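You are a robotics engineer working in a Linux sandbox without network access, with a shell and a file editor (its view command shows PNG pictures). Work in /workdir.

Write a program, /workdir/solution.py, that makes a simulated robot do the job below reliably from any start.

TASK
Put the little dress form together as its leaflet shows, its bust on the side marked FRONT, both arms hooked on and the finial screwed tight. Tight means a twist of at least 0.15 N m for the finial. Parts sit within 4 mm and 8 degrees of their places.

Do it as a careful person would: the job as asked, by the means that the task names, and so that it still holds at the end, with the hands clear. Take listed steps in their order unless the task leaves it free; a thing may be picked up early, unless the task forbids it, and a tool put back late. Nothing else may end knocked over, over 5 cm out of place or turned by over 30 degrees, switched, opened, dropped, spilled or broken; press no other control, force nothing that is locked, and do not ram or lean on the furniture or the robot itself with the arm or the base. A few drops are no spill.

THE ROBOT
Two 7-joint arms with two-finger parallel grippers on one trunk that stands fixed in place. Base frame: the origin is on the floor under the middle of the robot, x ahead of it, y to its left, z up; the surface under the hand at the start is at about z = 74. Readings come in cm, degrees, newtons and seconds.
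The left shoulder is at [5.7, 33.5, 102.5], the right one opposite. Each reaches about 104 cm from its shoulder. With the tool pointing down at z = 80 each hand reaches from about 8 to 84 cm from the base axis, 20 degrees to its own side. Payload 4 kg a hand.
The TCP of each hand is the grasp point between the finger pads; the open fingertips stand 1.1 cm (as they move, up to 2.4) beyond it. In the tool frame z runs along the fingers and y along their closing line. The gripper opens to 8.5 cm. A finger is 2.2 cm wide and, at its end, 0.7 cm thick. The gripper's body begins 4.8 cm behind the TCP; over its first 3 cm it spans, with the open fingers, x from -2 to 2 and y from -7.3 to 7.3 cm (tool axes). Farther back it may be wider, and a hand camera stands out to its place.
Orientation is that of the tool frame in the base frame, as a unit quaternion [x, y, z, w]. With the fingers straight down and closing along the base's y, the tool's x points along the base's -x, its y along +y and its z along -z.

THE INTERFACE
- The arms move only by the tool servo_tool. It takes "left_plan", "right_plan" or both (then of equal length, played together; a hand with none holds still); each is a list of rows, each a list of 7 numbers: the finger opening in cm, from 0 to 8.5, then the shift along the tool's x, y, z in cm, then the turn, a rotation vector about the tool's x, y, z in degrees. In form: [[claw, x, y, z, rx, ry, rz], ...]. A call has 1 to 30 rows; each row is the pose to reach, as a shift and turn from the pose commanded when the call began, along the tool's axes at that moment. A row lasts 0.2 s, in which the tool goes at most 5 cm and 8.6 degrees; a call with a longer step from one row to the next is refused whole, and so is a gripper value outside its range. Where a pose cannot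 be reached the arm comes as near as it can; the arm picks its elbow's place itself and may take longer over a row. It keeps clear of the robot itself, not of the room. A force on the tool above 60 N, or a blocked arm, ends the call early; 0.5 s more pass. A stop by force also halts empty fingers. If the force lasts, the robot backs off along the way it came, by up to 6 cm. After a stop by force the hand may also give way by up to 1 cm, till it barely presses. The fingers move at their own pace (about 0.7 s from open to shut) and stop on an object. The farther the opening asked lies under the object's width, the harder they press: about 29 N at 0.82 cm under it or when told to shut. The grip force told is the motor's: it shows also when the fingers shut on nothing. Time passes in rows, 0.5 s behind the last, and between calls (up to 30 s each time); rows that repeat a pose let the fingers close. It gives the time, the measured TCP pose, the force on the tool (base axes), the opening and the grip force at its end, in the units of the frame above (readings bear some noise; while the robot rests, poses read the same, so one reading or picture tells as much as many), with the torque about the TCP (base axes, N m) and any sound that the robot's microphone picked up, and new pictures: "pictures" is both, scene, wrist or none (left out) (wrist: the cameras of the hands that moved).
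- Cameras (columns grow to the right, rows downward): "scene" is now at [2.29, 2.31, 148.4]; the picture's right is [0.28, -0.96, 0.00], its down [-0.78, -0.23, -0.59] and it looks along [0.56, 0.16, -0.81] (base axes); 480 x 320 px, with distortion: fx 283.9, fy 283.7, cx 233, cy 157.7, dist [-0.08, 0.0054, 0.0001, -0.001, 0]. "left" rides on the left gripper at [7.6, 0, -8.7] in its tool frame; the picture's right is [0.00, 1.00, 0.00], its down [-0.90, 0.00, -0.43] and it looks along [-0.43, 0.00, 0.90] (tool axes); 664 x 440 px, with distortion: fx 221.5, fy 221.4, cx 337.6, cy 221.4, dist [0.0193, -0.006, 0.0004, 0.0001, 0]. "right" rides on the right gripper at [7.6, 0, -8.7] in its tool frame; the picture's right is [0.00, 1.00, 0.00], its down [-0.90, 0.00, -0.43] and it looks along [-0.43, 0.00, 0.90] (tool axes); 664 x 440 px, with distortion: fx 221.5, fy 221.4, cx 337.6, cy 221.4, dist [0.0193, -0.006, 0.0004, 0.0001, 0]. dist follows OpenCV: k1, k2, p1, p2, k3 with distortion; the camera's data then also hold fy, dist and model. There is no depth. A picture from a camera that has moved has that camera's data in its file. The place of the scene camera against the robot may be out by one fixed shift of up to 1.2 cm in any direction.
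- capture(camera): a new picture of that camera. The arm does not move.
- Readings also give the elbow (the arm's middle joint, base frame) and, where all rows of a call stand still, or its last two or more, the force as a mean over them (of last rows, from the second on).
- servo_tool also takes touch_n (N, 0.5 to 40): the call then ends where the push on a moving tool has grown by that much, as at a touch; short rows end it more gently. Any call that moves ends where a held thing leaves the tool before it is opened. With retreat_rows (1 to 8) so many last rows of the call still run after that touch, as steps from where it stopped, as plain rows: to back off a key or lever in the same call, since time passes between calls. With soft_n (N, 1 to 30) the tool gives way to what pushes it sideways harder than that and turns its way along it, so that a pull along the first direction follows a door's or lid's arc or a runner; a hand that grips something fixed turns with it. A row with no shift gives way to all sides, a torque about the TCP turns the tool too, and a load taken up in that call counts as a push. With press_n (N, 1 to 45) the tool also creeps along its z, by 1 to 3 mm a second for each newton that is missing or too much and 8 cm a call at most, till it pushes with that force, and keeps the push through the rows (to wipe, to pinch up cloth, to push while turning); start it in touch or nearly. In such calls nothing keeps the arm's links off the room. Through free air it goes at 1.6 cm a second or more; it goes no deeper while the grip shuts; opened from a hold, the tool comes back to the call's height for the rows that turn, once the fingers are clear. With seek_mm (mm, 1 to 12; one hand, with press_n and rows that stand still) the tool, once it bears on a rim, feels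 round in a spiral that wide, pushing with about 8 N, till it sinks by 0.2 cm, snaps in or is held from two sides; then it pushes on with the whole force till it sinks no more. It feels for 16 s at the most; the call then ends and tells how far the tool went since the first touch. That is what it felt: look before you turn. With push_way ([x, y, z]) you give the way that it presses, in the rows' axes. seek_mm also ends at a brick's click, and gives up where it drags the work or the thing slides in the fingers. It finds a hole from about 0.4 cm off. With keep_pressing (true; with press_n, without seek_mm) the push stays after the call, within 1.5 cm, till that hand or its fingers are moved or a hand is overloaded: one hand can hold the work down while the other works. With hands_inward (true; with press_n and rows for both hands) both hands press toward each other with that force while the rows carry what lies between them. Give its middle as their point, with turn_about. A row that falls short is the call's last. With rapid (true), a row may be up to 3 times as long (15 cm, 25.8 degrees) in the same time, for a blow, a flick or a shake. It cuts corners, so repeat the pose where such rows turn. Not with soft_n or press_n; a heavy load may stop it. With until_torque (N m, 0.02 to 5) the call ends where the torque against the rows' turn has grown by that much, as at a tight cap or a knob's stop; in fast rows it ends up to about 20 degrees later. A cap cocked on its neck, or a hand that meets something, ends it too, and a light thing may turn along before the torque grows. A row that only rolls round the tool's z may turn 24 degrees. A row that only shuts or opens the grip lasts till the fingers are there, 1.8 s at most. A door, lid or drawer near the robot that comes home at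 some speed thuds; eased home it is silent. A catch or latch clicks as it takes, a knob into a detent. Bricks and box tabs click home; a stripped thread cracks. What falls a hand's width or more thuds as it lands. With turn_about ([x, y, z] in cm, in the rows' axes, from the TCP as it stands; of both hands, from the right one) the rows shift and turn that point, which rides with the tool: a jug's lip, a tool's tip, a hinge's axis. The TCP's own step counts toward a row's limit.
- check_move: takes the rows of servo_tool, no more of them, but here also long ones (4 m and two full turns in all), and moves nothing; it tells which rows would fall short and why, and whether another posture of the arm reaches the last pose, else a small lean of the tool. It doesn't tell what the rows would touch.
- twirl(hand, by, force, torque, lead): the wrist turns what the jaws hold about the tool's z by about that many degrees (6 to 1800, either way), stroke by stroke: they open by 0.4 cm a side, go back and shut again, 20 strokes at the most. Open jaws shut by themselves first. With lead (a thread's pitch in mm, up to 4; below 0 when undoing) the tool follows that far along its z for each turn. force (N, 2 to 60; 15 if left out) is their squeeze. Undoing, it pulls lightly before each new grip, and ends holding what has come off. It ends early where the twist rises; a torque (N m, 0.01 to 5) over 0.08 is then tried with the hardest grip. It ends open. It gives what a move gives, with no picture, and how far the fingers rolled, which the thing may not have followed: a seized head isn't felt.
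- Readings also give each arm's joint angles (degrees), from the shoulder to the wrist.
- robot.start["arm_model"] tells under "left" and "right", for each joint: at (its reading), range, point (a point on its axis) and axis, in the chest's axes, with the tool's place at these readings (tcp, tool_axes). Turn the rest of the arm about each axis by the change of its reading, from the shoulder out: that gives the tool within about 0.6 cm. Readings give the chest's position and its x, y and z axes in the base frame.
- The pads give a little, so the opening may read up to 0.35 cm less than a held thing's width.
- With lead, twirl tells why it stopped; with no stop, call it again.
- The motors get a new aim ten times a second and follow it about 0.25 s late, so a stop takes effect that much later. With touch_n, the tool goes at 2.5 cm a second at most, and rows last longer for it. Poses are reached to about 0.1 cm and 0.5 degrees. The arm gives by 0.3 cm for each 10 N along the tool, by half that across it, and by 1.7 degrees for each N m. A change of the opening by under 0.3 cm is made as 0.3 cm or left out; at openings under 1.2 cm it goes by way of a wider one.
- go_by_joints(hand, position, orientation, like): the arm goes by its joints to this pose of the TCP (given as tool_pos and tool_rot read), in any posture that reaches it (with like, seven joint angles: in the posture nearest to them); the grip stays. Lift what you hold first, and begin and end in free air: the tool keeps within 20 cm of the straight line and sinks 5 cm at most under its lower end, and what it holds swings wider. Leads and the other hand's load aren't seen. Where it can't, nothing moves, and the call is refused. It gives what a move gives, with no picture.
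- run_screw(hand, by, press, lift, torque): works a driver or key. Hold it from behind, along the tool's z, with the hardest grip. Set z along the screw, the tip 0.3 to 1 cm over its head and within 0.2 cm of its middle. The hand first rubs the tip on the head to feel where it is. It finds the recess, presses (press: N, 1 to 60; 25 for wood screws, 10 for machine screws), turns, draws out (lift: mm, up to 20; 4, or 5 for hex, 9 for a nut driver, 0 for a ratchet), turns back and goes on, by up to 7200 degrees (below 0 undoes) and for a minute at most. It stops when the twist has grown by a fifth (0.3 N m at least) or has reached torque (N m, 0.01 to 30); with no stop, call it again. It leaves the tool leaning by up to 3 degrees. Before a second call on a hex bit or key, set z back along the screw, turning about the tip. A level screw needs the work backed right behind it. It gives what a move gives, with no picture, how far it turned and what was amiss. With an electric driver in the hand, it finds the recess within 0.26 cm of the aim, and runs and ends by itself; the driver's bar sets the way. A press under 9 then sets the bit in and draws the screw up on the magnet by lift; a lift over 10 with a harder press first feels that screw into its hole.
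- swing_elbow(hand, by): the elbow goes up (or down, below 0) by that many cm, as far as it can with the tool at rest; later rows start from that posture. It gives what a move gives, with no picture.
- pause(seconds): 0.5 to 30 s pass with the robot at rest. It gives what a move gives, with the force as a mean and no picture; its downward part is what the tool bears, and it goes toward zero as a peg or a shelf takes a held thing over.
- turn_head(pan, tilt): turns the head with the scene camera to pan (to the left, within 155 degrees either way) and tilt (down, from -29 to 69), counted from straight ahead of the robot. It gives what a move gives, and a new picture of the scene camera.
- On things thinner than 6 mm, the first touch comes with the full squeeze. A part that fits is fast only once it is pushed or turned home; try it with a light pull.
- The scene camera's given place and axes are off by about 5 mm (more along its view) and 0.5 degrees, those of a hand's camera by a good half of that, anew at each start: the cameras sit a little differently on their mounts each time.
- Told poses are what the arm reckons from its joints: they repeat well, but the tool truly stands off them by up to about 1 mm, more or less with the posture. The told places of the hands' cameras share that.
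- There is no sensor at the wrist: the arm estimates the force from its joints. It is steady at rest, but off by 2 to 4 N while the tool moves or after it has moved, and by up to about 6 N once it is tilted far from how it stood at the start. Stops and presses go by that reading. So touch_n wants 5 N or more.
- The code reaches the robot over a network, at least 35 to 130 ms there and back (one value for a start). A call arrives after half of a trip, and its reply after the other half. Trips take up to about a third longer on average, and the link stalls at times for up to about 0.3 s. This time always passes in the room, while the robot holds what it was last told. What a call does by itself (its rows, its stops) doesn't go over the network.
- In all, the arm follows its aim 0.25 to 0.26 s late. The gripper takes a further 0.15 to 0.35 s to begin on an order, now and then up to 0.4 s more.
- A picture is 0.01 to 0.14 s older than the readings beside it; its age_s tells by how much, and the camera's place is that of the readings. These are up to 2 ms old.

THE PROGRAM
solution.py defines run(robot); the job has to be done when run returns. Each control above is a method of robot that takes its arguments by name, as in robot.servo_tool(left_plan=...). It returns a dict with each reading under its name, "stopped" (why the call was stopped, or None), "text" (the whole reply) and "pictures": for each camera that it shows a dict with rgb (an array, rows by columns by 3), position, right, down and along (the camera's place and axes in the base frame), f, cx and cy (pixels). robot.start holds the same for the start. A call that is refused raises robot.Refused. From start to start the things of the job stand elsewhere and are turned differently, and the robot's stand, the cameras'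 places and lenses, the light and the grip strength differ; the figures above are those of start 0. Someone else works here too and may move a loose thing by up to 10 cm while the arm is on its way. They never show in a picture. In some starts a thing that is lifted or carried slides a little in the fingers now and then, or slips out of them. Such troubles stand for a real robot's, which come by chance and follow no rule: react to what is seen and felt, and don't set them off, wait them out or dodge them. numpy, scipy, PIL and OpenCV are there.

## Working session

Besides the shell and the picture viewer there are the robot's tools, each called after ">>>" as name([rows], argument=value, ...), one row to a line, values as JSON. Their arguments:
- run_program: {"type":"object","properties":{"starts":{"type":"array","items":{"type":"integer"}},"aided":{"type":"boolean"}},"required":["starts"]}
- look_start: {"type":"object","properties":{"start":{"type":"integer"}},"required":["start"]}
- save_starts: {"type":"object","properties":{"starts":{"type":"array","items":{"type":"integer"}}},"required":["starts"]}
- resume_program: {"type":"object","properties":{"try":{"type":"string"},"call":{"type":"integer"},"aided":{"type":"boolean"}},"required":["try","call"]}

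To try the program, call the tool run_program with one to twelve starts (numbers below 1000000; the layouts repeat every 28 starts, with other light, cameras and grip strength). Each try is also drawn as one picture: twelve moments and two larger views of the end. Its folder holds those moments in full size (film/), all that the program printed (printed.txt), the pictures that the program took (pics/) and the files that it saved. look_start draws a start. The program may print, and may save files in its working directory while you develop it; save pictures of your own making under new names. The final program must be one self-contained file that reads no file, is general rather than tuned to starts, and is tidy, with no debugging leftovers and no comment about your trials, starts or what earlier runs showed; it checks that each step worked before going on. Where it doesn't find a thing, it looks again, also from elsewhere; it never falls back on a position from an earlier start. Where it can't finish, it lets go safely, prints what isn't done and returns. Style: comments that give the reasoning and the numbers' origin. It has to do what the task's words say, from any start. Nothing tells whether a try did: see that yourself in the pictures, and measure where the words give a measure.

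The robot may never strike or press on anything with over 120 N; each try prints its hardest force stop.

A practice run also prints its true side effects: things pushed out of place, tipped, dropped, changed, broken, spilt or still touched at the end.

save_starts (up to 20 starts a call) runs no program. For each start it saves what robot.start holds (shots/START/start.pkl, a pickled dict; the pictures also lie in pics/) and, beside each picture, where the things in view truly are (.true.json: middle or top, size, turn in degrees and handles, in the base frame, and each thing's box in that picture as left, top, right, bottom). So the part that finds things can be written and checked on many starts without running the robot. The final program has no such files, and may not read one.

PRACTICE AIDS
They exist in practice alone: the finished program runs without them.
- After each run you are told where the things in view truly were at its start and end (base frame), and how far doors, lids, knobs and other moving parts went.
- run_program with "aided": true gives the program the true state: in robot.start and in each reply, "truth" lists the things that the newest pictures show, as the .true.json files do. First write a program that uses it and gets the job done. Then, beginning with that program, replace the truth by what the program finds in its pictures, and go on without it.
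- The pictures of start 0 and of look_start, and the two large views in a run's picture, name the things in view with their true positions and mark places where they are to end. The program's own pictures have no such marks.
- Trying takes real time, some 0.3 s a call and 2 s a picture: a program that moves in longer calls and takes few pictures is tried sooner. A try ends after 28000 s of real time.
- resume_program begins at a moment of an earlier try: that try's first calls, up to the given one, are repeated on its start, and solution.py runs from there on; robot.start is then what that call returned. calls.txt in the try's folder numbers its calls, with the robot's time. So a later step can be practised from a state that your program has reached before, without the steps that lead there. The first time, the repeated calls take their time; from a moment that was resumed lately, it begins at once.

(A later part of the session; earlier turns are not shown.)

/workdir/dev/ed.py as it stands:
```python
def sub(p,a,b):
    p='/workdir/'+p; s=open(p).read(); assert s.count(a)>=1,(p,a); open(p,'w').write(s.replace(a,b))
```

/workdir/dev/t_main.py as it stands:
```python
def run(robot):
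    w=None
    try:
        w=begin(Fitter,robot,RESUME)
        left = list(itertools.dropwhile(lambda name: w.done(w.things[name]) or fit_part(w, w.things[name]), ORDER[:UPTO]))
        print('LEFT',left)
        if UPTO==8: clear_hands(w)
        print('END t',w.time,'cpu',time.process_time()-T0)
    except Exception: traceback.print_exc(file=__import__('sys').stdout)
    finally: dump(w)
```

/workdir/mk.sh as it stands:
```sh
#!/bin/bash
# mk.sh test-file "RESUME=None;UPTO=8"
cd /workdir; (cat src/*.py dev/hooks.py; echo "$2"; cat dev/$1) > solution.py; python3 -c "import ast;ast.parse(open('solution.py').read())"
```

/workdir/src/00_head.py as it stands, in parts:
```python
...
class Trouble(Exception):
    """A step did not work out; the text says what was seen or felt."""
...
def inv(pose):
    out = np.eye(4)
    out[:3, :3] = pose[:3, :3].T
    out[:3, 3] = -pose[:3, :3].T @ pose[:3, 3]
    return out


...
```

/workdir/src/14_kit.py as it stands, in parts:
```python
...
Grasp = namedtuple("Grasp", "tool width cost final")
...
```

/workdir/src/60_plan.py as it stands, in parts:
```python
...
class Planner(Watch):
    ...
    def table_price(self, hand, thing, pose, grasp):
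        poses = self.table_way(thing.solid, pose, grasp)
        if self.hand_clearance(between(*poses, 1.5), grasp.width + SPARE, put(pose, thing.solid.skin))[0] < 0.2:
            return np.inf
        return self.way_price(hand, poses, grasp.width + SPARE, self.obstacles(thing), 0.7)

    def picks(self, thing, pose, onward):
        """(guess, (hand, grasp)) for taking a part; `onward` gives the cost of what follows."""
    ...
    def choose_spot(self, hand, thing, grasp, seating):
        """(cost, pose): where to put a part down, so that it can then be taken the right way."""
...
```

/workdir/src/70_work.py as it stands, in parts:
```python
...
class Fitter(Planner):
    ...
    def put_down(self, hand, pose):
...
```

```bash
cd /workdir; cat src/40_rig.py src/50_eyes.py
```

```text
# ---------------------------------------------------------------- moving and looking

class Slipped(Trouble):
    """The part is no longer between the fingers."""


class Hand:
    """One arm with its gripper and camera."""

    def __init__(self, start, name):
        self.name, self.chain = name, Chain(start, name)
        self.mount = np.zeros(6)        # the camera's true pose in its told frame
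        self.aim = None                 # the pose last commanded
        self.opening = OPEN             # the opening last commanded
        self.load = None                # the Thing in its fingers,
        self.held = None                # that thing's pose in the tool frame,
        self.width = None               # its width there,
        self.final = False              # and whether the grasp is meant for fitting it
        self.update(start)
        self.aim = self.tool
        self.camera = inv(self.tool) @ View(start["pictures"][name], self.mount).told

    def update(self, reply):
        self.tool = shift(*reply[self.name + "_tool_pos"])
        self.tool[:3, :3] = Rotation.from_quat(reply[self.name + "_tool_rot"]).as_matrix()
        self.joints = np.array(reply[self.name + "_joint angles"], float)
        self.gap = float(reply[self.name + "_grip_width"])
        self.force = np.array(reply[self.name + "_wrist_force"], float)
        self.torque = np.array(reply[self.name + "_wrist_torque"], float)

    def carried(self):
        return [(self.load.solid, self.tool @ self.held)] if self.load else []

    def solids(self):
        return [(hand_at(self.gap), self.tool)] + self.carried()


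# The links between the joints' points (and the tool's back end), with their radii and a margin.
LINKS = ((1, 3, 6.0), (3, 5, 5.5), (5, 6, 4.8))
TRUNK = np.array([(0, 0, z) for z in range(80, 156, 5)], float)     # the mast with the head on it


class Rig:
    """The robot, and what it knows of the table."""

    def __init__(self, robot):
        self.robot = robot
        self.hands = {name: Hand(robot.start, name) for name in HANDS}
        self.things = {name: Thing(name, name.split()[0]) for name in
                       ("foot", "bust", "hip", "waist", "pole", "arm 1", "arm 2", "finial", "cap")}
        self.room = None

    def other(self, hand):
        return self.hands[OTHER[hand.name]]

    def call(self, control, **arguments):
        try:
            reply = getattr(self.robot, control)(**arguments)
        except self.robot.Refused as refusal:
            raise Trouble(f"{control} was refused: {refusal}") from None
        if control != "capture":        # a picture comes without readings
            for hand in self.hands.values():
                hand.update(reply)
        return reply

    def known(self, *but):
        """(solid, pose) of the parts that are neither lost nor held."""
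        return [(t.solid, t.pose) for t in self.things.values() if t.pose is not None and t not in but]

    # ------------------------------------------------------------ looking

    def view_of(self, hand, picture):
        view = View(picture, hand.mount, hand.tool, hand.gap)
        # The camera's told place strays from the tool's by a millimetre; it is the tool that is steered.
        view.told[:3, 3] += hand.tool[:3, 3] - (view.told @ inv(hand.camera))[:3, 3]
        view.hides = [(hand_at(h.gap, with_camera=h is not hand), h.tool) for h in self.hands.values()]
        return view

    def look(self, hand):
        return self.view_of(hand, self.call("capture", camera=hand.name)["pictures"][hand.name])

    # ------------------------------------------------------------ keeping clear

    def obstacles(self, *but, beside=None):
        """Points on everything to keep clear of; with `beside`, on that hand's fellow too."""
        solids = self.known(*but) + (self.other(beside).solids() if beside else [])
        return np.vstack([self.room.clutter, skins(solids)])

    def hand_clearance(self, poses, opening, points):
        """The least distance of the hand in these poses from the points and walls, and from the table."""
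        shape, least, lowest = hand_at(opening), 5.0, np.inf
        for pose in poses:
            least = min(least, shape.distance(put(inv(pose), points), 3.0).min(initial=5.0))
            table, walls = self.room.distance(put(pose, shape.points))
            least, lowest = min(least, walls.min()), min(lowest, table.min())
        return least, lowest

    def load_clearance(self, solid, poses, points):
        least = 5.0
        for pose in poses:
            least = min(least, solid.distance(put(inv(pose), points), 3.0).min(initial=5.0),
                        self.room.distance(put(pose, solid.points))[1].min())
        return least

    def link_clearance(self, hand, path, points, fellow=None):
        """The least distance of the arm's links from the points, the room and the other arm."""
        def balls(chain, joints):
            at = chain.forward(joints)[1]
            steps = np.linspace(0, 1, 8)[:, None]
            centres = np.concatenate([at[:, a, None] + steps * (at[:, b] - at[:, a])[:, None] for a, b, _ in LINKS], 1)
            return centres.reshape(-1, 3), np.tile(np.repeat([r for *_, r in LINKS], len(steps)), len(at))
        centres, radii = balls(hand.chain, path)
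        least = (cKDTree(TRUNK).query(centres)[0] - radii - 12).min()
        if len(points):
            least = min(least, (cKDTree(points[::2]).query(centres)[0] - radii).min())
        least = min(least, (np.minimum(*self.room.distance(centres)) - radii).min())
        if fellow is not None:
            theirs, their_radii = balls(self.other(hand).chain, fellow)
            tools = hand.chain.forward(path)[0]
            body = np.concatenate([put(tool, [(0, 0, -6), (0, 0, -14)]) for tool in tools])
            centres, radii = np.vstack([centres, body]), np.r_[radii, np.full(len(body), 8.0)]
            least = min(least, (np.linalg.norm(centres[:, None] - theirs, axis=2) - radii[:, None] - their_radii).min())
        return least

    def clearance(self, hand, path, points):
        """The least room that the arm, hand and load have along a row of postures."""
        poses = hand.chain.forward(path)[0]
        least = min(self.link_clearance(hand, path, points, self.other(hand).joints),
                    *self.hand_clearance(poses, max(hand.gap, hand.opening), points))
        if hand.load:
            poses = poses @ hand.held
            least = min(least, self.load_clearance(hand.load.solid, poses, points),
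                        min(put(pose, hand.load.solid.points)[:, 2].min() for pose in poses) - self.room.table)
        return least

    # ------------------------------------------------------------ short moves

    def servo(self, hand, poses, **options):
        """Leads the tool through these poses. Gives why it stopped early, or None."""
        poses = list(poses) + [poses[-1]] * 2       # two more rows let it settle
        for first in range(0, len(poses), 30):
            part, base = poses[first:first + 30], hand.aim
            rows = [[float(hand.opening), *six(inv(base) @ pose).tolist()] for pose in part]
            stopped = self.call("servo_tool", pictures="none", **{hand.name + "_plan": rows}, **options)["stopped"]
            hand.aim = hand.tool if stopped else clean(part[-1])
            self.check_load(hand)
            if stopped:
                return stopped
        return None

    def move(self, hand, goal, step=3.0, **options):
        return self.servo(hand, between(hand.aim, goal, step), **options)

    def move_free(self, hand, goal, step=2.0):
        """A straight move on which nothing ought to be met."""
        stopped = self.move(hand, goal, step)
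        distance, turned_by = gap(hand.tool, goal)
        if stopped or distance > 0.9 or turned_by > 3:
            hand.aim = hand.aim if stopped else hand.tool
            raise Trouble(f"the {hand.name} hand ended {distance:.1f} cm short of its goal ({stopped})")

    def true_aim(self, hand, goal):
        """What to command so that the readings, which trail the aim a little, come to `goal`."""
        return placed(hand.aim @ inv(hand.tool) @ goal, goal[:3, 3] + hand.aim[:3, 3] - hand.tool[:3, 3])

    def grip(self, hand, opening):
        hand.opening = float(np.clip(opening, 0, OPEN))
        self.call("servo_tool", pictures="none", **{hand.name + "_plan": [[hand.opening] + [0.0] * 6] * 2})

    def check_load(self, hand):
        """The pads give by 0.35 cm at the most, so fingers that have shut further are empty."""
        if hand.load and hand.gap < hand.width - 0.55:
            lost, hand.load = hand.load, None
            raise Slipped(f"the {lost.name} has slipped out of the {hand.name} hand")

    # ------------------------------------------------------------ long moves

    def route(self, hand, goal):
        """Postures to pass on the way to a posture, joined by straight lines in the joints.

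        The shortest clear chain is sought among both ends, raised or drawn back by various amounts.
        """
        chain, points = hand.chain, self.obstacles(beside=hand)
        nodes = [hand.joints, goal]
        for joints in nodes[:2]:
            tool = chain.forward(joints)[0][0]
            home = (44, chain.side * 18, tool[2, 3]) - tool[:3, 3]
            for back, rise in ((0, 6), (0, 14), (0.3, 8), (0.6, 8), (0.6, 18), (1, 12), (1, 24), (-0.3, 10)):
                path = chain.follow(joints, between(tool, shift(*(back * home + rise * UP)) @ tool, 6.0))
                if path is not None:
                    nodes.append(path[-1])
        nodes += [np.r_[(a[:6] + b[:6]) / 2, c[6]] for a, b in zip(nodes[5:7], nodes[:-3:-1]) for c in (a, b)]
        rooms = [self.clearance(hand, node[None], points) for node in nodes]
        tips = chain.forward(nodes)[0][:, :3, 3]
        cost = {(a, b): 8 + np.linalg.norm(tips[a] - tips[b]) + 0.15 * np.abs(nodes[a] - nodes[b]).max()
                for a, b in itertools.permutations(range(len(nodes)), 2)
                if all(k < 2 or rooms[k] > 2 for k in (a, b))}
        checked = set()
        while True:
            best = {0: (0.0, [0])}
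            for _ in range(4):
                for (a, b), length in cost.items():
                    if a in best and best[a][0] + length < best.get(b, (np.inf,))[0]:
                        best[b] = (best[a][0] + length, best[a][1] + [b])
            if 1 not in best:
                return None
            order = best[1][1]
            for a, b in zip(order, order[1:]):
                if (a, b) not in checked:
                    count = int(np.abs(nodes[a] - nodes[b]) @ (0.5, 0.5, 0.35, 0.35, 0.2, 0.2, 0.1) / 1.2) + 2
                    path = np.linspace(nodes[a], nodes[b], count)
                    if self.clearance(hand, path, points) < min(2.0, 0.8 * rooms[a] - 0.1, 0.8 * rooms[b] - 0.1):
                        del cost[a, b]
                        break
                    checked.add((a, b))
            else:
                return [nodes[k] for k in order[1:]]

    def travel(self, hand, joints):
        """Takes the arm to a posture; the other arm makes way if it has to."""
        if np.abs(joints - hand.joints).max() < 0.5:
            return
        stops = self.route(hand, joints)
        if stops is None and not self.other(hand).load and self.park(self.other(hand)):
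            stops = self.route(hand, joints)
        if stops is None:
            raise Trouble(f"the {hand.name} arm finds no clear way")
        for stop in stops:
            # Short legs hold the robot to the line that was checked.
            count = int((np.abs(stop - hand.joints) / (35, 35, 45, 45, 60, 45, 110)).max()) + 1
            for posture in np.linspace(hand.joints, stop, count + 1)[1:]:
                goal = hand.chain.forward(posture)[0][0]
                stopped = self.call("go_by_joints", hand=hand.name, position=goal[:3, 3].tolist(), like=posture.tolist(),
                                    orientation=Rotation.from_matrix(goal[:3, :3]).as_quat().tolist())["stopped"]
                arrived = not stopped and gap(hand.tool, goal)[0] < 0.6
                hand.aim = goal if arrived else hand.tool
                self.check_load(hand)
                if not arrived:
                    raise Trouble(f"the {hand.name} arm was stopped on its way ({stopped})")

    def posture_for(self, hand, poses, points, fellow=None):
        """A posture for the first pose from which the arm can go straight on through the others."""
        line = [p for a, b in zip(poses, poses[1:]) for p in between(a, b)]
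        for joints in hand.chain.postures(poses[0])[:5]:
            path = hand.chain.follow(joints, [poses[0]] + line)
            if path is not None and self.link_clearance(hand, path, points, fellow) > 1.5:
                return joints
        return None

    def go_to(self, hand, *poses, fellow=None):
        """Takes the tool to the first pose, in a posture that suits the others too.

        The other arm makes way, unless it has to stay in the posture `fellow`.
        """
        joints = self.posture_for(hand, poses, self.obstacles(), fellow)
        if joints is None:
            raise Trouble(f"the {hand.name} arm has no posture for its next move")
        other, ahead = self.other(hand), hand.chain.follow(joints, [poses[0], *poses])
        ahead = joints[None] if ahead is None else ahead
        if fellow is None and not other.load:
            theirs = skins(other.solids())
            if min(self.link_clearance(hand, ahead, theirs, other.joints),
                   self.hand_clearance(poses, OPEN, theirs)[0]) < 2.9:
                self.park(other)
        self.travel(hand, joints)

    def park(self, hand):
        """Draws a hand back before its own shoulder, high over the table. Tells if it had to move."""
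        side = hand.chain.side
        if hand.tool[0, 3] < 41 and side * hand.tool[1, 3] > 29 and hand.tool[2, 3] > 102:
            return False
        options = [self.posture_for(hand, [placed(lean(side * head, 0), (38, side * 33, 105))], self.obstacles())
                   for head in (90, 180, 270)]
        self.travel(hand, min((j for j in options if j is not None), key=lambda j: abs(j[6] - hand.joints[6])))
        return True


# ---------------------------------------------------------------- keeping track of the parts

TABLE = 74.0
# Where the left hand looks from, as (x, y, z, head, tilt, flip); the right hand mirrors them. The
# hand turns by half a turn on the way, which tells a camera's errors from a part's place.
STATIONS = [(50, 20, 102, 90, 0, False), (67, 27, 100, 0, 25, True), (66, 6, 98, 0, 30, True), (52, 8, 96, 180, 0, False)]


class Moved(Trouble):
    """Something is not where it was last seen."""


class Watch(Rig):
    """Finds the parts, and looks at them again whenever it matters."""

    def loads(self):
        return [pair for hand in self.hands.values() for pair in hand.carried()]

    def holder(self, thing):
        return next((hand for hand in self.hands.values() if hand.load is thing), None)

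    def lost(self):
        return [thing for thing in self.things.values() if thing.pose is None and not self.holder(thing)]

    def sweep(self, hand, stations):
        """Pictures from high over the table. A station gives way to the form and the other hand."""
        views, side = [], hand.chain.side
        self.grip(hand, OPEN)
        for x, y, z, head, tilt, flip in stations:
            points = self.obstacles(beside=hand)
            poses = (placed(lean(side * head, tilt, flip), (x - back, side * (y + out), z + rise))
                     for back, out, rise in ((0, 0, 0), (0, 0, 6), (0, 8, 4), (8, 4, 6), (8, 14, 6), (16, 8, 6)))
            pose = next((p for p in poses if self.hand_clearance([p], OPEN, points)[0] > 2.9
                         and self.posture_for(hand, [p], points) is not None), None)
            try:
                if pose is not None:
                    self.go_to(hand, pose)
                    self.servo(hand, [hand.aim])
                    views.append(self.look(hand))
            except Trouble as trouble:
                print(f"A viewpoint is left out: {trouble}.")
        self.park(hand)
        return views

    def find(self, views, hull):
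        """Seeks all lost parts in these views, the large ones first."""
        for thing in self.lost():
            thing.pose = search(thing.kind, hull, views, self.room.cells, self.known() + self.loads())

    def survey(self):
        """Maps the table, finds the parts, and calibrates both hands' cameras on them."""
        views = [self.view_of(hand, self.robot.start["pictures"][hand.name]) for hand in self.hands.values()]
        mounts = [hand.mount for hand in self.hands.values()]
        adjust([], views, (12, 8, 5, 3), mounts=mounts)
        self.room = Room(Hull(views, TABLE))
        self.room.back = max(self.room.back, 80.0)
        for hand in self.hands.values():
            views += self.sweep(hand, STATIONS)
        hull = Hull(views, TABLE)
        self.room = Room(hull)
        self.find(views, hull)
        found = [thing for thing in self.things.values() if thing.pose is not None]
        fits = [on_table(thing.kind, thing.pose) for thing in found]
        for fit in fits:
            fit.slack[2] = 0.2
        adjust(fits, views, (4, 3, 2, 2), mounts=mounts)
        for thing, fit in zip(found, fits):
            thing.pose = fit.pose
        self.room.note_clutter(Hull(views, TABLE), self.known())

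    def find_lost(self):
        """Looks the table over again, with the hands that are free."""
        views = [view for hand in self.hands.values() if not hand.load for view in self.sweep(hand, STATIONS)]
        tall = [(t.solid, t.pose) for t in self.things.values() if t.fitted and t.pose is not None]
        self.find(views, Hull(views, TABLE, tall + self.loads()))

    def recheck(self, view, wanted):
        """Sees whether a part, and the loose ones around it, still lie where they lay."""
        place, gone = wanted.middle, []
        for thing in self.things.values():
            if thing.pose is None or thing.fitted or np.linalg.norm(thing.middle - place) > 25:
                continue
            fit = on_table(thing.kind, thing.pose, 0.3 if thing is wanted else 0.15)
            adjust([fit], [view], (6, 4, 2, 2) if thing is wanted else (4, 2), self.known(thing) + self.loads())
            self.note("recheck", thing, fit)
            if fit.seen > 20 and fit.support < (0.45 if thing is wanted else 0.25):
                gone.append(thing)
            elif thing is wanted:
                thing.pose = fit.pose
        for thing in gone:
            thing.pose = None
        if gone:
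            raise Moved(f"the {' and the '.join(thing.name for thing in gone)} is no longer where it lay")

    # ------------------------------------------------------------ the form, and what a hand holds

    def form(self, *but):
        """The parts fitted so far as one solid, in the foot's frame."""
        to_foot = inv(self.things["foot"].pose)
        return Solid([(material, put(to_foot @ thing.pose, corners)) for thing in self.things.values()
                      if thing.fitted and thing not in but for material, corners in thing.solid.pieces])

    def shift_form(self, pose):
        change = pose @ inv(self.things["foot"].pose)
        for thing in self.things.values():
            if thing.fitted:
                thing.pose = clean(change @ thing.pose)

    def loose(self):
        return self.known(*[thing for thing in self.things.values() if thing.fitted])

    def in_hand(self, hand, views, others, roll=1.0):
        """A fit of the hand's load. The pads hold it across: it can slide and turn between them,
        and roll about its own z by some `roll` degrees."""
        pose = hand.tool @ hand.held
        about = hand.tool @ shift(z=fingertip(hand.gap) - 1) @ turn(y=np.degrees(np.arctan2(*hand.held[[0, 2], 2])))
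        best = None
        for loose, reaches in ((1, (6, 4, 3, 2)), (3, (24, 16, 10, 6, 4, 2))):
            fit = Fit(hand.load.solid, pose, about, [0.25 * loose, 0.12, 0.25 * loose, 1.5, 3 * loose, roll])
            adjust([fit], views, reaches, others)
            self.note("in hand", hand.load, fit)
            if best is None or fit.support > best.support + 0.05:
                best = fit
            if best.support > 0.7:
                break
        return best

    def check_grasp(self, hand, views):
        """Measures how the load sits in the hand. An arm is round, and rolls as the fingers shut."""
        fit = self.in_hand(hand, views, self.known(), 8.0 if hand.load.kind == "arm" and len(views) > 1 else 1.5)
        if fit.support > 0.35:
            hand.held = inv(hand.tool) @ fit.pose
        return fit.support > 0.35

    def measure(self, views, host, hand=None):
        """Measures the form, its part `host` and a hand's load in the same views.

        The cameras' errors then hardly enter into how they stand to one another. Tells whether
        the host is seen where it belongs.
        """
        foot, others = self.things["foot"], self.loose()
        whole = Fit(self.form(), foot.pose, foot.pose, (0.6, 0.6, 0.05, 0.05, 0.05, 3))
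        drifts = [view.drift for view in views[1:]]
        adjust([whole], views, (8, 5, 3), others + self.loads(), drifts=drifts)
        self.note("form", foot, whole)
        if whole.support < 0.35:
            raise Moved("the form is no longer where it stood")
        self.shift_form(whole.pose)
        fits = [Fit(host.solid, host.pose, host.pose, (0.1, 0.1, 0.3 if host.kind == "finial" else 0.05, 0.3, 0.3, 2))]
        if hand:
            fits.append(self.in_hand(hand, views, self.known()))
        adjust(fits, views, (5, 3, 2, 2), self.known(host), drifts=drifts)
        self.note("host", host, fits[0])
        host.pose = fits[0].pose
        if hand:
            self.note("load", hand.load, fits[1])
            if fits[1].support < 0.3:
                raise Trouble(f"the {hand.load.name} is not seen as it should sit in the hand")
            hand.held = inv(hand.tool) @ fits[1].pose
        return fits[0].support > 0.35 or fits[0].seen < 15

    def note(self, *details):
        pass
```

```bash
cd /workdir; cat src/60_plan.py
```

```text
# ---------------------------------------------------------------- choosing grasps and places

SPARE = 2.0         # the fingers open by this much more than a part's width
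ABOVE = 2.5         # a part comes to the form this far over its entry
BACK_OFF = 6.0      # a hand that has let go draws back along its fingers by this much
STROKE = 100.0      # the finial is turned by this much at a time, which the arms manage at full stretch

Seat = namedtuple("Seat", "host offset")       # a place on the form: the host's pose times the offset


def cheapest(candidates, price, enough=4, patience=150):
    """The best of (guess, item) pairs as (cost, item), or None.

    `price` gives what an item costs on top of its guess, inf if it will not do. That takes time,
    so the items are priced in the order of their guesses, till a few have turned out usable.
    """
    best, usable = None, 0
    for guess, item in sorted((c for c in candidates if c[0] < np.inf), key=lambda c: c[0])[:patience]:
        if usable == enough or (best and guess >= best[0]):
            break
        cost = guess + price(item)
        usable += cost < np.inf
        if cost < (best[0] if best else np.inf):
            best = cost, item
    return best


class Planner(Watch):
    """Works out, from what is known now, how a part can get to its place."""

    def way_price(self, hand, poses, opening, points, least=0.5, fellow=None):
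        """The price of leading a hand straight through these poses: it grows as the room shrinks."""
        line = [poses[0]] + [p for a, b in zip(poses, poses[1:]) for p in between(a, b, 1.5)]
        room, height = self.hand_clearance(line, opening, points)
        if room < least or height < 0 or self.posture_for(hand, poses, points, fellow) is None:
            return np.inf
        return 0.8 * max(0.0, 2.5 - room)

    # ------------------------------------------------------------ on the table

    def table_way(self, solid, pose, grasp):
        """The tool over a part and at it, the fingertips kept 1.5 mm off the table."""
        tool = pose @ grasp.tool
        tips = put(tool, Solid(pads(grasp.width)).points)[:, 2].min()
        tool = shift(z=np.clip(self.room.table + 0.15 - tips, 0, 0.4)) @ tool
        return [shift(z=max(5.0, put(pose, solid.points)[:, 2].max() + 2.5 - tips)) @ tool, tool]

    def table_price(self, hand, thing, pose, grasp):
        poses = self.table_way(thing.solid, pose, grasp)
        if self.hand_clearance(between(*poses, 1.5), grasp.width + SPARE, put(pose, thing.solid.skin))[0] < 0.2:
            return np.inf
        return self.way_price(hand, poses, grasp.width + SPARE, self.obstacles(thing), 0.7)

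    def picks(self, thing, pose, onward):
        """(guess, (hand, grasp)) for taking a part; `onward` gives the cost of what follows."""
        for hand in self.hands.values():
            for index, grasp in enumerate(GRASPS[thing.kind]):
                tool = pose @ grasp.tool
                if tool[2, 2] < -0.45:          # no flatter than 63 degrees: the wrist must clear the table
                    strain = hand.chain.strain(tool)
                    if strain < np.inf:
                        yield grasp.cost + strain + onward(hand, index), (hand, grasp)

    # ------------------------------------------------------------ on the form

    def seats(self, thing):
        """The ways in which a part may sit on the form."""
        name, offset = SEATS[thing.kind]
        host = self.things[name]
        if thing.kind == "arm":
            taken = [t.pose[:3, 3] for t in self.things.values() if t.kind == "arm" and t.fitted]
            return [Seat(host, side @ offset) for side in (turn(), turn(z=180))
                    if all(np.linalg.norm((host.pose @ side @ offset)[:3, 3] - p) > SOCKET_Y for p in taken)]
        return [Seat(host, offset @ turn(z=spin)) for spin in range(0, 360, SYMMETRY[thing.kind] or 15)]

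    def form_way(self, thing, seat, tool):
        """The tool over the form, with the part seated, at the ends of a stroke, and drawn back."""
        place = seat.host.pose @ seat.offset
        seated = [place @ turn(z=s * STROKE / 2) @ tool for s in ((0, 1, -1) if thing.kind == "finial" else (0,))]
        return [shift(z=way_in(thing.kind) + ABOVE) @ seated[0], *seated, seated[-1] @ shift(z=-BACK_OFF)]

    def choose_seat(self, hand, thing, tool, width):
        """(cost, seat) for a part that is held with the tool at this pose in its frame."""
        points = self.obstacles(thing)
        ways = [(seat, self.form_way(thing, seat, tool)) for seat in self.seats(thing)]
        best = cheapest([(max(hand.chain.strain(pose) for pose in way[:-1]), (seat, way)) for seat, way in ways],
                        lambda item: self.way_price(hand, item[1], width + 1.2, points, 0.2), enough=2, patience=6)
        return best and (best[0], best[1][0])

    def seating_costs(self, thing):
        """A function that gives the cost of fitting a part with a hand and one of its grasps."""
        @functools.lru_cache(maxsize=None)
        def cost(hand, index):
            grasp = GRASPS[thing.kind][index]
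            if not SYMMETRY[thing.kind]:        # a round part: the grasp's heading does not matter
                first = next(k for k, g in enumerate(GRASPS[thing.kind]) if np.allclose(g.tool[2], grasp.tool[2]))
                if first != index:
                    return cost(hand, first)
            best = grasp.final and self.choose_seat(hand, thing, grasp.tool, grasp.width)
            return best[0] if best else np.inf
        return cost

    def choose_turner(self):
        """(hand, grasp, seat) for turning the finial where it sits."""
        finial = self.things["finial"]
        styles = {g.cost: g for g in GRASPS["finial"] if g.final}.values()
        options = [(best[0] + grasp.cost, hand, grasp, best[1]) for hand in self.hands.values() for grasp in styles
                   if (best := self.choose_seat(hand, finial, grasp.tool, grasp.width))]
        if not options:
            raise Trouble("no hand can turn the finial")
        return min(options, key=lambda option: option[0])[1:]

    def choose_hold(self, holder, way):
        """A grasp that keeps the foot still while the other hand goes through the poses `way`."""
        foot, worker = self.things["foot"], self.other(holder)
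        points, fellow = self.obstacles(beside=holder), self.postures_along(worker, way)
        ways = [(grasp, [foot.pose @ grasp.tool @ shift(z=-back) for back in (BACK_OFF, 0)]) for grasp in GRASPS["foot"]]
        best = cheapest([(grasp.cost + holder.chain.strain(poses[1]), (grasp, poses)) for grasp, poses in ways],
                        lambda item: self.way_price(holder, item[1], item[0].width + SPARE, points, 0.15, fellow), 8)
        if best is None:
            raise Trouble("no way is found to hold the foot")
        return best[1][0]

    @staticmethod
    def postures_along(hand, way):
        """The postures that an arm will go through, from where it is, on its way through these poses."""
        path = hand.chain.follow(hand.joints, [p for a, b in zip([hand.tool, *way], way) for p in between(a, b, 4.0, 15.0)])
        return hand.joints if path is None else path

    # ------------------------------------------------------------ ways round

    def choose_pick(self, thing):
        """(hand, grasp): if possible one that fits the part, else one that can pass it on."""
        seating = self.seating_costs(thing)

        def price(item):
            return self.table_price(item[0], thing, thing.pose, item[1])

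        def price_with(onward):
            def total(item):
                cost = price(item)
                best = cost < np.inf and onward(item[0], thing, item[1], seating)
                return cost + best[0] if best else np.inf
            return total

        best = cheapest(self.picks(thing, thing.pose, seating), price)
        if best is None or best[0] > 7:
            onward = self.choose_hand_over if thing.kind == "arm" else self.choose_spot
            detour = cheapest(self.picks(thing, thing.pose, lambda *_: 4.0), price_with(onward), enough=2, patience=40)
            best = min(filter(None, (best, detour)), key=lambda b: b[0], default=None)
        if best is None:
            raise Trouble(f"no way is found to take the {thing.name}")
        return best[1]

    def choose_spot(self, hand, thing, grasp, seating):
        """(cost, pose): where to put a part down, so that it can then be taken the right way."""
        points = self.obstacles(thing)
        tree, candidates = cKDTree(points[points[:, 2] < self.room.table + 12, :2]), []
        for down in RESTS.get(thing.kind, [STANDING]):
            rest = resting(thing.kind, down)
            for x, y, yaw in itertools.product((44, 51, 58), range(-28, 29, 7), range(0, 360, 30)):
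                pose = shift(x, y, self.room.table) @ turn(z=yaw) @ rest
                tool = pose @ grasp.tool
                if tool[2, 2] < -0.45 and hand.chain.strain(tool) < 3:
                    room = tree.query(put(pose, thing.solid.skin[::6])[:, :2])[0].min()
                    if room > 3:
                        after = min((guess for guess, _ in self.picks(thing, pose, seating)), default=np.inf)
                        candidates.append((hand.chain.strain(tool) + after + 0.3 * max(0, 8 - room), pose))

        def price(pose):
            cost = self.table_price(hand, thing, pose, grasp)
            options = list(self.picks(thing, pose, seating))
            best = cost < np.inf and cheapest(options, lambda o: self.table_price(o[0], thing, pose, o[1]), 1, 6)
            return cost + best[0] - min(guess for guess, _ in options) if best else np.inf
        return cheapest(candidates, price, enough=3, patience=60)

    def choose_hand_over(self, giver, thing, grasp, seating):
        """(cost, (the giver's pose, the taker's grasp)) for passing a part from hand to hand.

        That is done low over the table, so that a part that slips has not far to fall.
        """
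        taker, points, candidates = self.other(giver), self.obstacles(thing), []
        for index, theirs in enumerate(GRASPS[thing.kind]):
            if not theirs.final or seating(taker, index) == np.inf:
                continue
            across = inv(grasp.tool) @ theirs.tool
            room = self.hand_clearance_from(across, theirs.width, grasp.width)
            if room < 0.4:
                continue
            for head, tilt, roll in itertools.product((30, 60, 90), (20, 40, 60, 75), range(0, 360, 20)):
                axes = lean(-giver.chain.side * head, tilt) @ turn(z=roll)
                if (axes @ across)[2, 2] < -0.15:
                    for place in itertools.product((43, 49), (-14, 0, 14), (85, 92)):
                        pose = placed(axes, place)
                        candidates.append((theirs.cost + seating(taker, index) + max(0, 1.5 - room) + (place[2] - 85) / 7
                                           + giver.chain.strain(pose) + taker.chain.strain(pose @ across)
                                           + max(pose[2, 2], (pose @ across)[2, 2]) + 1, (pose, theirs)))

        def price(item):
            pose, theirs = item
            part = pose @ inv(grasp.tool)
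            ways = [pose, pose @ shift(z=-BACK_OFF)], [part @ theirs.tool @ shift(z=-BACK_OFF), part @ theirs.tool]
            if (min(min(self.hand_clearance(way, OPEN, points)) for way in ways) < 2.5
                    or self.load_clearance(thing.solid, [part], points) < 2.5):
                return np.inf
            joints = self.posture_for(giver, ways[0], points)
            return np.inf if joints is None else self.way_price(taker, ways[1], OPEN, points, 2.5, joints)
        return cheapest(candidates, price, enough=1, patience=400)

    @staticmethod
    def hand_clearance_from(across, width, fellow_width):
        """The room between two hands, as one comes to the pose `across` in the other's frame."""
        shape, fellow = hand_at(width + SPARE), hand_at(fellow_width + 1.2).skin
        return min(shape.distance(put(inv(across @ shift(z=-back)), fellow), 3.0).min() for back in (0, 2, 4, 6))

    # ------------------------------------------------------------ where to watch from

    def viewpoint(self, watcher, way, groups, joint):
        """A pose from which the free hand sees the other one's work, square to that one's own view.

        The working hand will go through the poses `way`. Each of `groups` is a set of points of
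        which a good share should be seen.
        """
        worker = self.other(watcher)
        line = [way[0]] + [p for a, b in zip(way, way[1:]) for p in between(a, b, 4.0, 25.0)]
        points = np.vstack([self.obstacles(beside=watcher), skins((hand_at(worker.gap + SPARE), p) for p in line)])
        fellow, screens = self.postures_along(worker, way), self.known() + worker.solids()
        own = unit((joint - (worker.tool @ worker.camera)[:3, 3]) * (1, 1, 0))
        candidates = []
        for head, (tilt, flip), distance, rise in itertools.product(
                range(-135, 136, 15), ((20, False), (35, False), (50, False), (60, True), (78, True)), (16, 20, 25), (-18, 0, 12)):
            axes = lean(head, tilt, flip)
            sight = put(turn(z=head), (np.sin(dip := np.radians(tilt + (-25.5 if flip else 25.5) + rise)), 0, -np.cos(dip)))
            pose = placed(axes, joint - distance * sight - put(axes, watcher.camera[:3, 3]))
            candidates.append((watcher.chain.strain(pose) + 4 * (unit(sight * (1, 1, 0)) @ own) ** 2
                               + distance / 6 + 3 * sight[2] ** 2, pose))

        def price(pose):
            if min(self.hand_clearance([pose], OPEN, points)) < 2.9:
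                return np.inf
            camera, cost = pose @ watcher.camera, 0.0
            for group in groups:
                local, rays = put(inv(camera), group), group - camera[:3, 3]
                depth = np.linalg.norm(rays, axis=1)
                seen = (np.abs(local[:, :2]) < local[:, 2:] * (1.3, 0.9)).all(1)
                for solid, at in screens + [(hand_at(OPEN, with_camera=False), pose)]:
                    seen &= solid.hit(put(inv(at), camera[:3, 3]), rays / depth[:, None] @ at[:3, :3])[0] > depth - 0.5
                cost -= np.log(min(1.0, 0.05 + 2 * seen.mean()))
            return np.inf if self.posture_for(watcher, [pose], points, fellow) is None else cost
        best = cheapest(candidates, price, enough=40, patience=600)
```

```bash
cd /workdir; cat src/70_work.py src/80_main.py
```

```text
# ---------------------------------------------------------------- handling the parts

TOUCH = 7.0         # N; the force reading wanders by up to 4 N on the move
ENTRY = 0.7         # a part is lined up this far over its entry
TIGHT = 0.15        # N m, from the task


class Fitter(Planner):
    """Takes the parts and puts them on the form."""

    tight = False

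    def close_on(self, hand, grasp):
        """Shuts the fingers, and tells whether they stopped at the part's width."""
        self.grip(hand, 0.0)
        return abs(hand.gap - grasp.width + 0.1) < 0.35

    def take_charge(self, hand, thing, held, final):
        hand.load, hand.held, hand.width, hand.final, thing.pose = thing, held, hand.gap, final, None

    def let_go(self, hand, spare=1.2):
        """Opens the fingers. Gives the part and the pose in which it was left."""
        thing, pose, hand.load = hand.load, hand.tool @ hand.held, None
        self.grip(hand, hand.width + spare)
        return thing, pose

    def pick(self, thing, hand, grasp):
        before = thing.pose
        self.grip(hand, OPEN)
        self.go_to(hand, *self.table_way(thing.solid, thing.pose, grasp))
        self.servo(hand, [hand.aim])
        self.recheck(self.look(hand), thing)
        if np.linalg.norm(thing.middle - put(before, thing.solid.middle)) > 0.6:
            raise Moved(f"the {thing.name} has shifted")
        over, at = self.table_way(thing.solid, thing.pose, grasp)
        self.grip(hand, grasp.width + SPARE)
        self.move_free(hand, self.true_aim(hand, over))
        up = hand.aim
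        stopped = self.move(hand, shift(z=at[2, 3] - hand.tool[2, 3]) @ up, 0.4, touch_n=TOUCH)
        if (stopped and hand.tool[2, 3] > at[2, 3] + 0.3) or not self.close_on(hand, grasp):
            found = "met something on the way down" if stopped else f"shut to {hand.gap:.1f} cm"
            self.grip(hand, grasp.width + SPARE)
            self.move_free(hand, up)
            thing.pose = None
            raise Moved(f"the fingers {found} at the {thing.name}")
        self.take_charge(hand, thing, inv(at) @ thing.pose, grasp.final)
        self.move_free(hand, up, 1.0)
        self.check_grasp(hand, [self.look(hand)])

    def put_down(self, hand, pose):
        thing = hand.load
        over, at = self.table_way(thing.solid, pose, Grasp(inv(hand.held), hand.width, 0, False))
        self.go_to(hand, over, at)
        up = hand.aim
        self.move(hand, shift(z=0.6) @ at, 0.5, touch_n=TOUCH) or self.move(hand, shift(z=-0.15) @ at, 0.1, touch_n=TOUCH)
        thing, thing.pose = self.let_go(hand, SPARE)
        self.move_free(hand, up, 1.0)
        self.grip(hand, OPEN)
        self.recheck(self.look(hand), thing)

    def hand_over(self, giver, pose, grasp):
        thing, taker = giver.load, self.other(giver)
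        self.go_to(giver, pose, pose @ shift(z=-BACK_OFF))
        self.grip(taker, OPEN)
        at = giver.tool @ giver.held @ grasp.tool
        self.go_to(taker, at @ shift(z=-BACK_OFF), at, fellow=giver.joints)
        self.servo(taker, [taker.aim])
        if not self.check_grasp(giver, [self.look(giver), self.look(taker)]):
            raise Trouble(f"the {thing.name} is not seen as it should sit in the hand")
        self.take_hold(taker, thing, grasp, giver.tool @ giver.held @ grasp.tool)
        _, part = self.let_go(giver)
        self.take_charge(taker, thing, inv(taker.tool) @ part, grasp.final)
        self.move_free(giver, giver.aim @ shift(z=-BACK_OFF), 1.0)
        self.grip(giver, OPEN)
        self.check_grasp(taker, [self.look(taker), self.look(giver)])
        self.park(giver)

    # ------------------------------------------------------------ at the form

    def attend(self, hand, seat):
        """Brings the part over its seat, and the other hand's camera to the side of it."""
        thing, watcher = hand.load, self.other(hand)
        way = self.form_way(thing, seat, inv(hand.held))
        self.go_to(hand, *way)
        joint = (seat.host.pose @ seat.offset)[:3, 3] + (0 if thing.kind in ("pole", "arm") else way_in(thing.kind)) * UP
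        host = put(seat.host.pose, seat.host.solid.skin)
        groups = (skins(hand.carried()), host[np.argsort(np.linalg.norm(host - joint, axis=1))[:120]],
                  skins((t.solid, t.pose) for t in self.things.values() if t.fitted))
        pose = self.viewpoint(watcher, way, [group[::len(group) // 60 + 1] for group in groups], joint)
        if pose is None:
            raise Trouble("the free hand finds no place to watch from")
        self.grip(watcher, OPEN)
        self.go_to(watcher, pose, fellow=hand.joints)
        self.servo(watcher, [watcher.aim])

    def line_up(self, hand, seat):
        """Steers the part to stand just over its entry. Gives the way from there to the seat."""
        thing, watcher, planned = hand.load, self.other(hand), hand.held
        for attempt in range(5):
            views = [self.look(hand), self.look(watcher)]
            self.measure(views, seat.host, hand)
            place, part = seat.host.pose @ seat.offset, hand.tool @ hand.held
            if thing.kind in FRONTED and not attempt and better_reversed(thing.solid, part, views, self.known()) > 0.02:
                hand.held = hand.held @ turn(z=180)
                raise Moved(f"the {thing.name} faces the other way")
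            slid, turned_by = gap(planned, hand.held)
            if slid > 0.6 or turned_by > 6:
                raise Moved(f"the {thing.name} has shifted in the fingers")
            goal = place @ shift(z=way_in(thing.kind) + ENTRY)
            tip = (0, 0, -PEG if thing.kind == "arm" else 0)
            miss = put(goal, tip) - put(part, tip)
            self.note("miss", thing, miss, gap(part, goal))
            # The arm itself lands within about half a millimetre, so the demand eases as it tries.
            if np.linalg.norm(miss[:2]) < 0.05 + 0.025 * attempt and abs(miss[2]) < 0.3 and gap(part, goal)[1] < 1:
                return place[:3, 3] - part[:3, 3]
            if np.linalg.norm(miss) > ABOVE + 1.5:
                break
            self.move_free(hand, self.true_aim(hand, goal @ inv(hand.held)), 0.5)
        raise Moved(f"the {thing.name} does not come into line with the form")

    def press_home(self, hand, way):
        """Feels its way down, slowly at the entry and at the seat. Gives the height still left."""
        start, top, depth = hand.aim, hand.tool[2, 3], -way[2]
        stages = [(2.2, 0.1), (depth - 0.5, 0.5)] if depth > 3.5 else []
        for down, step in stages + [(depth + 0.4, 0.1)]:
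            if self.move(hand, shift(*(way * down / depth)) @ start, step, touch_n=2 * TOUCH):
                break
        left = hand.tool[2, 3] - (top - depth)
        if left < 0.25:
            self.move(hand, shift(z=-0.6) @ hand.aim, 0.05, touch_n=12)
        return left

    def start_thread(self, hand, way):
        """Sets the finial on its stud and gives it a first turn. Gives its height over the thread's start."""
        pole = self.things["pole"]
        # The arm yields by 0.75 mm a newton, so aiming 3 mm too low presses with 4 N.
        self.move(hand, shift(*(way + (THREAD - 0.3) * UP)) @ hand.aim, 0.1, touch_n=2 * TOUCH)
        axis = shift(*(hand.tool @ hand.held)[:3, 3])
        self.stroke(hand, axis, inv(axis) @ hand.aim, 0, -STROKE / 2)
        self.measure([self.look(hand), self.look(self.other(hand))], pole, hand)
        return (inv(pole.pose @ SEATS["finial"][1]) @ hand.tool @ hand.held)[2, 3] - THREAD

    def insert(self, hand, seat):
        thing, watcher = hand.load, self.other(hand)
        lower, over = (self.start_thread, THREAD) if thing.kind == "finial" else (self.press_home, 0.0)
        self.attend(hand, seat)
        for _ in range(3):
            way, start = self.line_up(hand, seat), hand.aim
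            try:
                left = lower(hand, way)
            except Slipped as trouble:      # once on the pole it may well have slid home: that is seen below
                print(f"On the form {trouble}.")
                self.grip(hand, hand.width + 1.2)
                break
            self.note("lowered", thing, left, hand.force)
            if left < (0.12 if over else 0.25):
                self.let_go(hand)
                break
            self.move_free(hand, placed(hand.aim, start[:3, 3]), 0.5)
            self.move_free(hand, start)
        else:
            self.move_free(hand, shift(z=ABOVE) @ start)
            raise Trouble(f"the {thing.name} sticks {left:.1f} cm over its place")
        # The pole is the same on all four sides, so its frame is made to follow the foot's.
        offset = SEATS["pole"][1] if thing.kind == "pole" else seat.offset
        thing.pose, thing.fitted = seat.host.pose @ offset @ shift(z=over), True
        self.move_free(hand, hand.aim @ shift(z=-BACK_OFF), 1.0)
        self.grip(hand, OPEN)
        if not self.measure([self.look(hand), self.look(watcher)], thing):
            thing.pose, thing.fitted = None, False
            raise Moved(f"the {thing.name} is not seen on the form")

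    # ------------------------------------------------------------ screwing the finial down

    def stroke(self, hand, axis, tool, first, last, **options):
        """Swings the tool round the z of `axis`. Twirl would need an upright hand, which is out of reach."""
        spins = np.linspace(first, last, int(abs(last - first) / 8.4) + 2)[1:]
        return self.servo(hand, [axis @ turn(z=spin) @ tool for spin in spins], **options)

    def take_hold(self, hand, thing, grasp, at):
        """Moves in along the fingers to the pose `at`, and shuts them on a part of the form."""
        self.grip(hand, grasp.width + SPARE)
        self.move_free(hand, self.true_aim(hand, at @ shift(z=-BACK_OFF + 1.5)))
        if self.move(hand, self.true_aim(hand, at), 0.4, touch_n=TOUCH) or not self.close_on(hand, grasp):
            self.draw_back(hand, grasp.width + SPARE, at)
            raise Trouble(f"the {hand.name} hand did not get hold of the {thing.name}")

    def draw_back(self, hand, opening, at=None):
        self.grip(hand, opening)
        self.move_free(hand, (hand.aim if at is None else at) @ shift(z=-BACK_OFF), 1.0)
        self.grip(hand, OPEN)

    def screw_gap(self):
        """How far the finial is known to stand over its seat."""
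        return (inv(self.things["pole"].pose @ SEATS["finial"][1]) @ self.things["finial"].pose)[2, 3]

    def run_down(self, hand, grasp, seat):
        """Turns the gripped finial stroke by stroke. Gives the twist that the last two ended against."""
        height, twists = max(0.0, self.screw_gap()), [0.0]
        axis = placed(seat.host.pose @ seat.offset, self.things["finial"].pose[:3, 3] - height * UP)
        tool = turn(z=-STROKE / 2) @ shift(z=-height) @ inv(axis) @ hand.aim
        sink = PITCH * STROKE / 360
        for _ in range(int(height / sink) + 9):
            height = max(0.0, height - sink)
            self.stroke(hand, axis, shift(z=height) @ tool, STROKE / 2, -STROKE / 2, until_torque=3 * TIGHT)
            # The torque reads up to 0.2 N m off after a move, but its drop as the fingers open is true.
            loaded = hand.torque[2]
            self.grip(hand, grasp.width + 1.0)
            twists.append(loaded - hand.torque[2])
            self.note("twist", self.things["finial"], twists[-1], height)
            if min(twists[-2:]) > TIGHT + 0.03:
                break
            self.stroke(hand, axis, shift(z=height) @ tool, -STROKE / 2, STROKE / 2)
            if not self.close_on(hand, grasp):
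                break
        self.things["finial"].pose = axis @ shift(z=height)
        return min(twists[-2:])

    def tighten(self):
        """One hand holds the foot, which would turn along at 0.2 N m, and the other screws."""
        finial, foot = self.things["finial"], self.things["foot"]
        hand, grasp, seat = self.choose_turner()
        holder = self.other(hand)

        def first_grip():
            return placed(seat.host.pose @ seat.offset, finial.pose[:3, 3]) @ turn(z=STROKE / 2) @ grasp.tool

        way = [first_grip() @ shift(z=-BACK_OFF), first_grip(), *self.form_way(finial, seat, grasp.tool)[3:]]
        self.go_to(hand, *way)
        hold = self.choose_hold(holder, way)
        self.go_to(holder, foot.pose @ hold.tool @ shift(z=-BACK_OFF), foot.pose @ hold.tool, fellow=hand.joints)
        self.servo(holder, [holder.aim])
        self.check_finial([self.look(hand), self.look(holder)])
        self.take_hold(holder, foot, hold, foot.pose @ hold.tool)
        try:
            self.take_hold(hand, finial, grasp, first_grip())
            twist = self.run_down(hand, grasp, seat)
            self.draw_back(hand, grasp.width + 1.2)
        finally:
            self.draw_back(holder, hold.width + SPARE)
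        self.check_finial([self.look(hand), self.look(holder)])
        self.tight = twist > TIGHT and self.screw_gap() < 0.2
        if not self.tight:
            raise Trouble(f"the finial stands {self.screw_gap():.2f} cm over the cap and takes {twist:.2f} N m")

    def check_finial(self, views):
        finial = self.things["finial"]
        if not self.measure(views, finial):
            finial.pose, finial.fitted = None, False
            raise Moved("the finial is not seen on the form")

    # ------------------------------------------------------------ step by step

    def done(self, thing):
        return thing.fitted and (self.tight or thing.kind != "finial")

    def advance(self, thing):
        """Takes a part one step further from wherever it is."""
        if self.lost():
            self.find_lost()
            if thing in self.lost():
                raise Trouble(f"the {thing.name} is not found")
        hand = self.holder(thing)
        if thing.fitted:
            self.tighten()
            return
        if hand is None:
            self.pick(thing, *self.choose_pick(thing))
            return
        grasp = Grasp(inv(hand.held), hand.width, 0, hand.final)
        if best := hand.final and self.choose_seat(hand, thing, grasp.tool, grasp.width):
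            self.insert(hand, best[1])
        elif best := thing.kind == "arm" and self.choose_hand_over(hand, thing, grasp, self.seating_costs(thing)):
            self.hand_over(hand, *best[1])
        elif best := self.choose_spot(hand, thing, grasp, self.seating_costs(thing)):
            self.put_down(hand, best[1])
        else:
            raise Trouble(f"no way is found to go on with the {thing.name}")


# ---------------------------------------------------------------- the job

PATIENCE = 12       # steps for one part; it needs two to four if nothing goes wrong


def fit_part(fitter, thing):
    """Works at a part till it is in its place. After any trouble the next step is planned afresh."""
    for _ in range(PATIENCE):
        try:
            fitter.advance(thing)
        except Trouble as trouble:
            print(f"Trouble: {trouble}.")
        if fitter.done(thing):
            return True
    return False


def clear_hands(fitter):
    """Puts down what is still held, and draws both hands back."""
    for hand in fitter.hands.values():
        try:
            if hand.load:
                fitter.set_aside(hand)
            fitter.park(hand)
        except Trouble as trouble:
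            print(f"The {hand.name} hand is not drawn back: {trouble}.")


def run(robot):
    fitter = Fitter(robot)
    fitter.survey()
    left = list(itertools.dropwhile(lambda name: fit_part(fitter, fitter.things[name]), ORDER))
    clear_hands(fitter)
    print(f"Not done: {', '.join(left)}." if left else "The dress form is together, and its finial is tight.")
```

```bash
cd /workdir; cat dev/ed.py; python3 - <<'E'
exec(open('dev/ed.py').read())
sub('src/70_work.py','''    def hand_over(self, giver, pose, grasp):''','''    def set_aside(self, hand):
        """Puts the load down wherever there is room for it."""
        best = self.choose_spot(hand, hand.load, Grasp(inv(hand.held), hand.width, 0, False), None)
        if best is None:
            raise Trouble(f"no place is found for the {hand.load.name}")
        self.put_down(hand, best[1])

    def hand_over(self, giver, pose, grasp):''')
sub('src/60_plan.py','''        """(cost, pose): where to put a part down, so that it can then be taken the right way."""''','''        """(cost, pose): where to put a part down; with `seating`, so that it can then be taken the right way."""''')
sub('src/60_plan.py','''                        after = min((guess for guess, _ in self.picks(thing, pose, seating)), default=np.inf)
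''','''                        after = min((guess for guess, _ in self.picks(thing, pose, seating)), default=np.inf) if seating else 0
''')
sub('src/60_plan.py','''            cost = self.table_price(hand, thing, pose, grasp)
            options =''','''            cost = self.table_price(hand, thing, pose, grasp)
            if not seating:
                return cost
            options =''')
E
./mk.sh t_main.py "RESUME=('013_start12',457);UPTO=8"
```

```text
def sub(p,a,b):
    p='/workdir/'+p; s=open(p).read(); assert s.count(a)>=1,(p,a); open(p,'w').write(s.replace(a,b))
```

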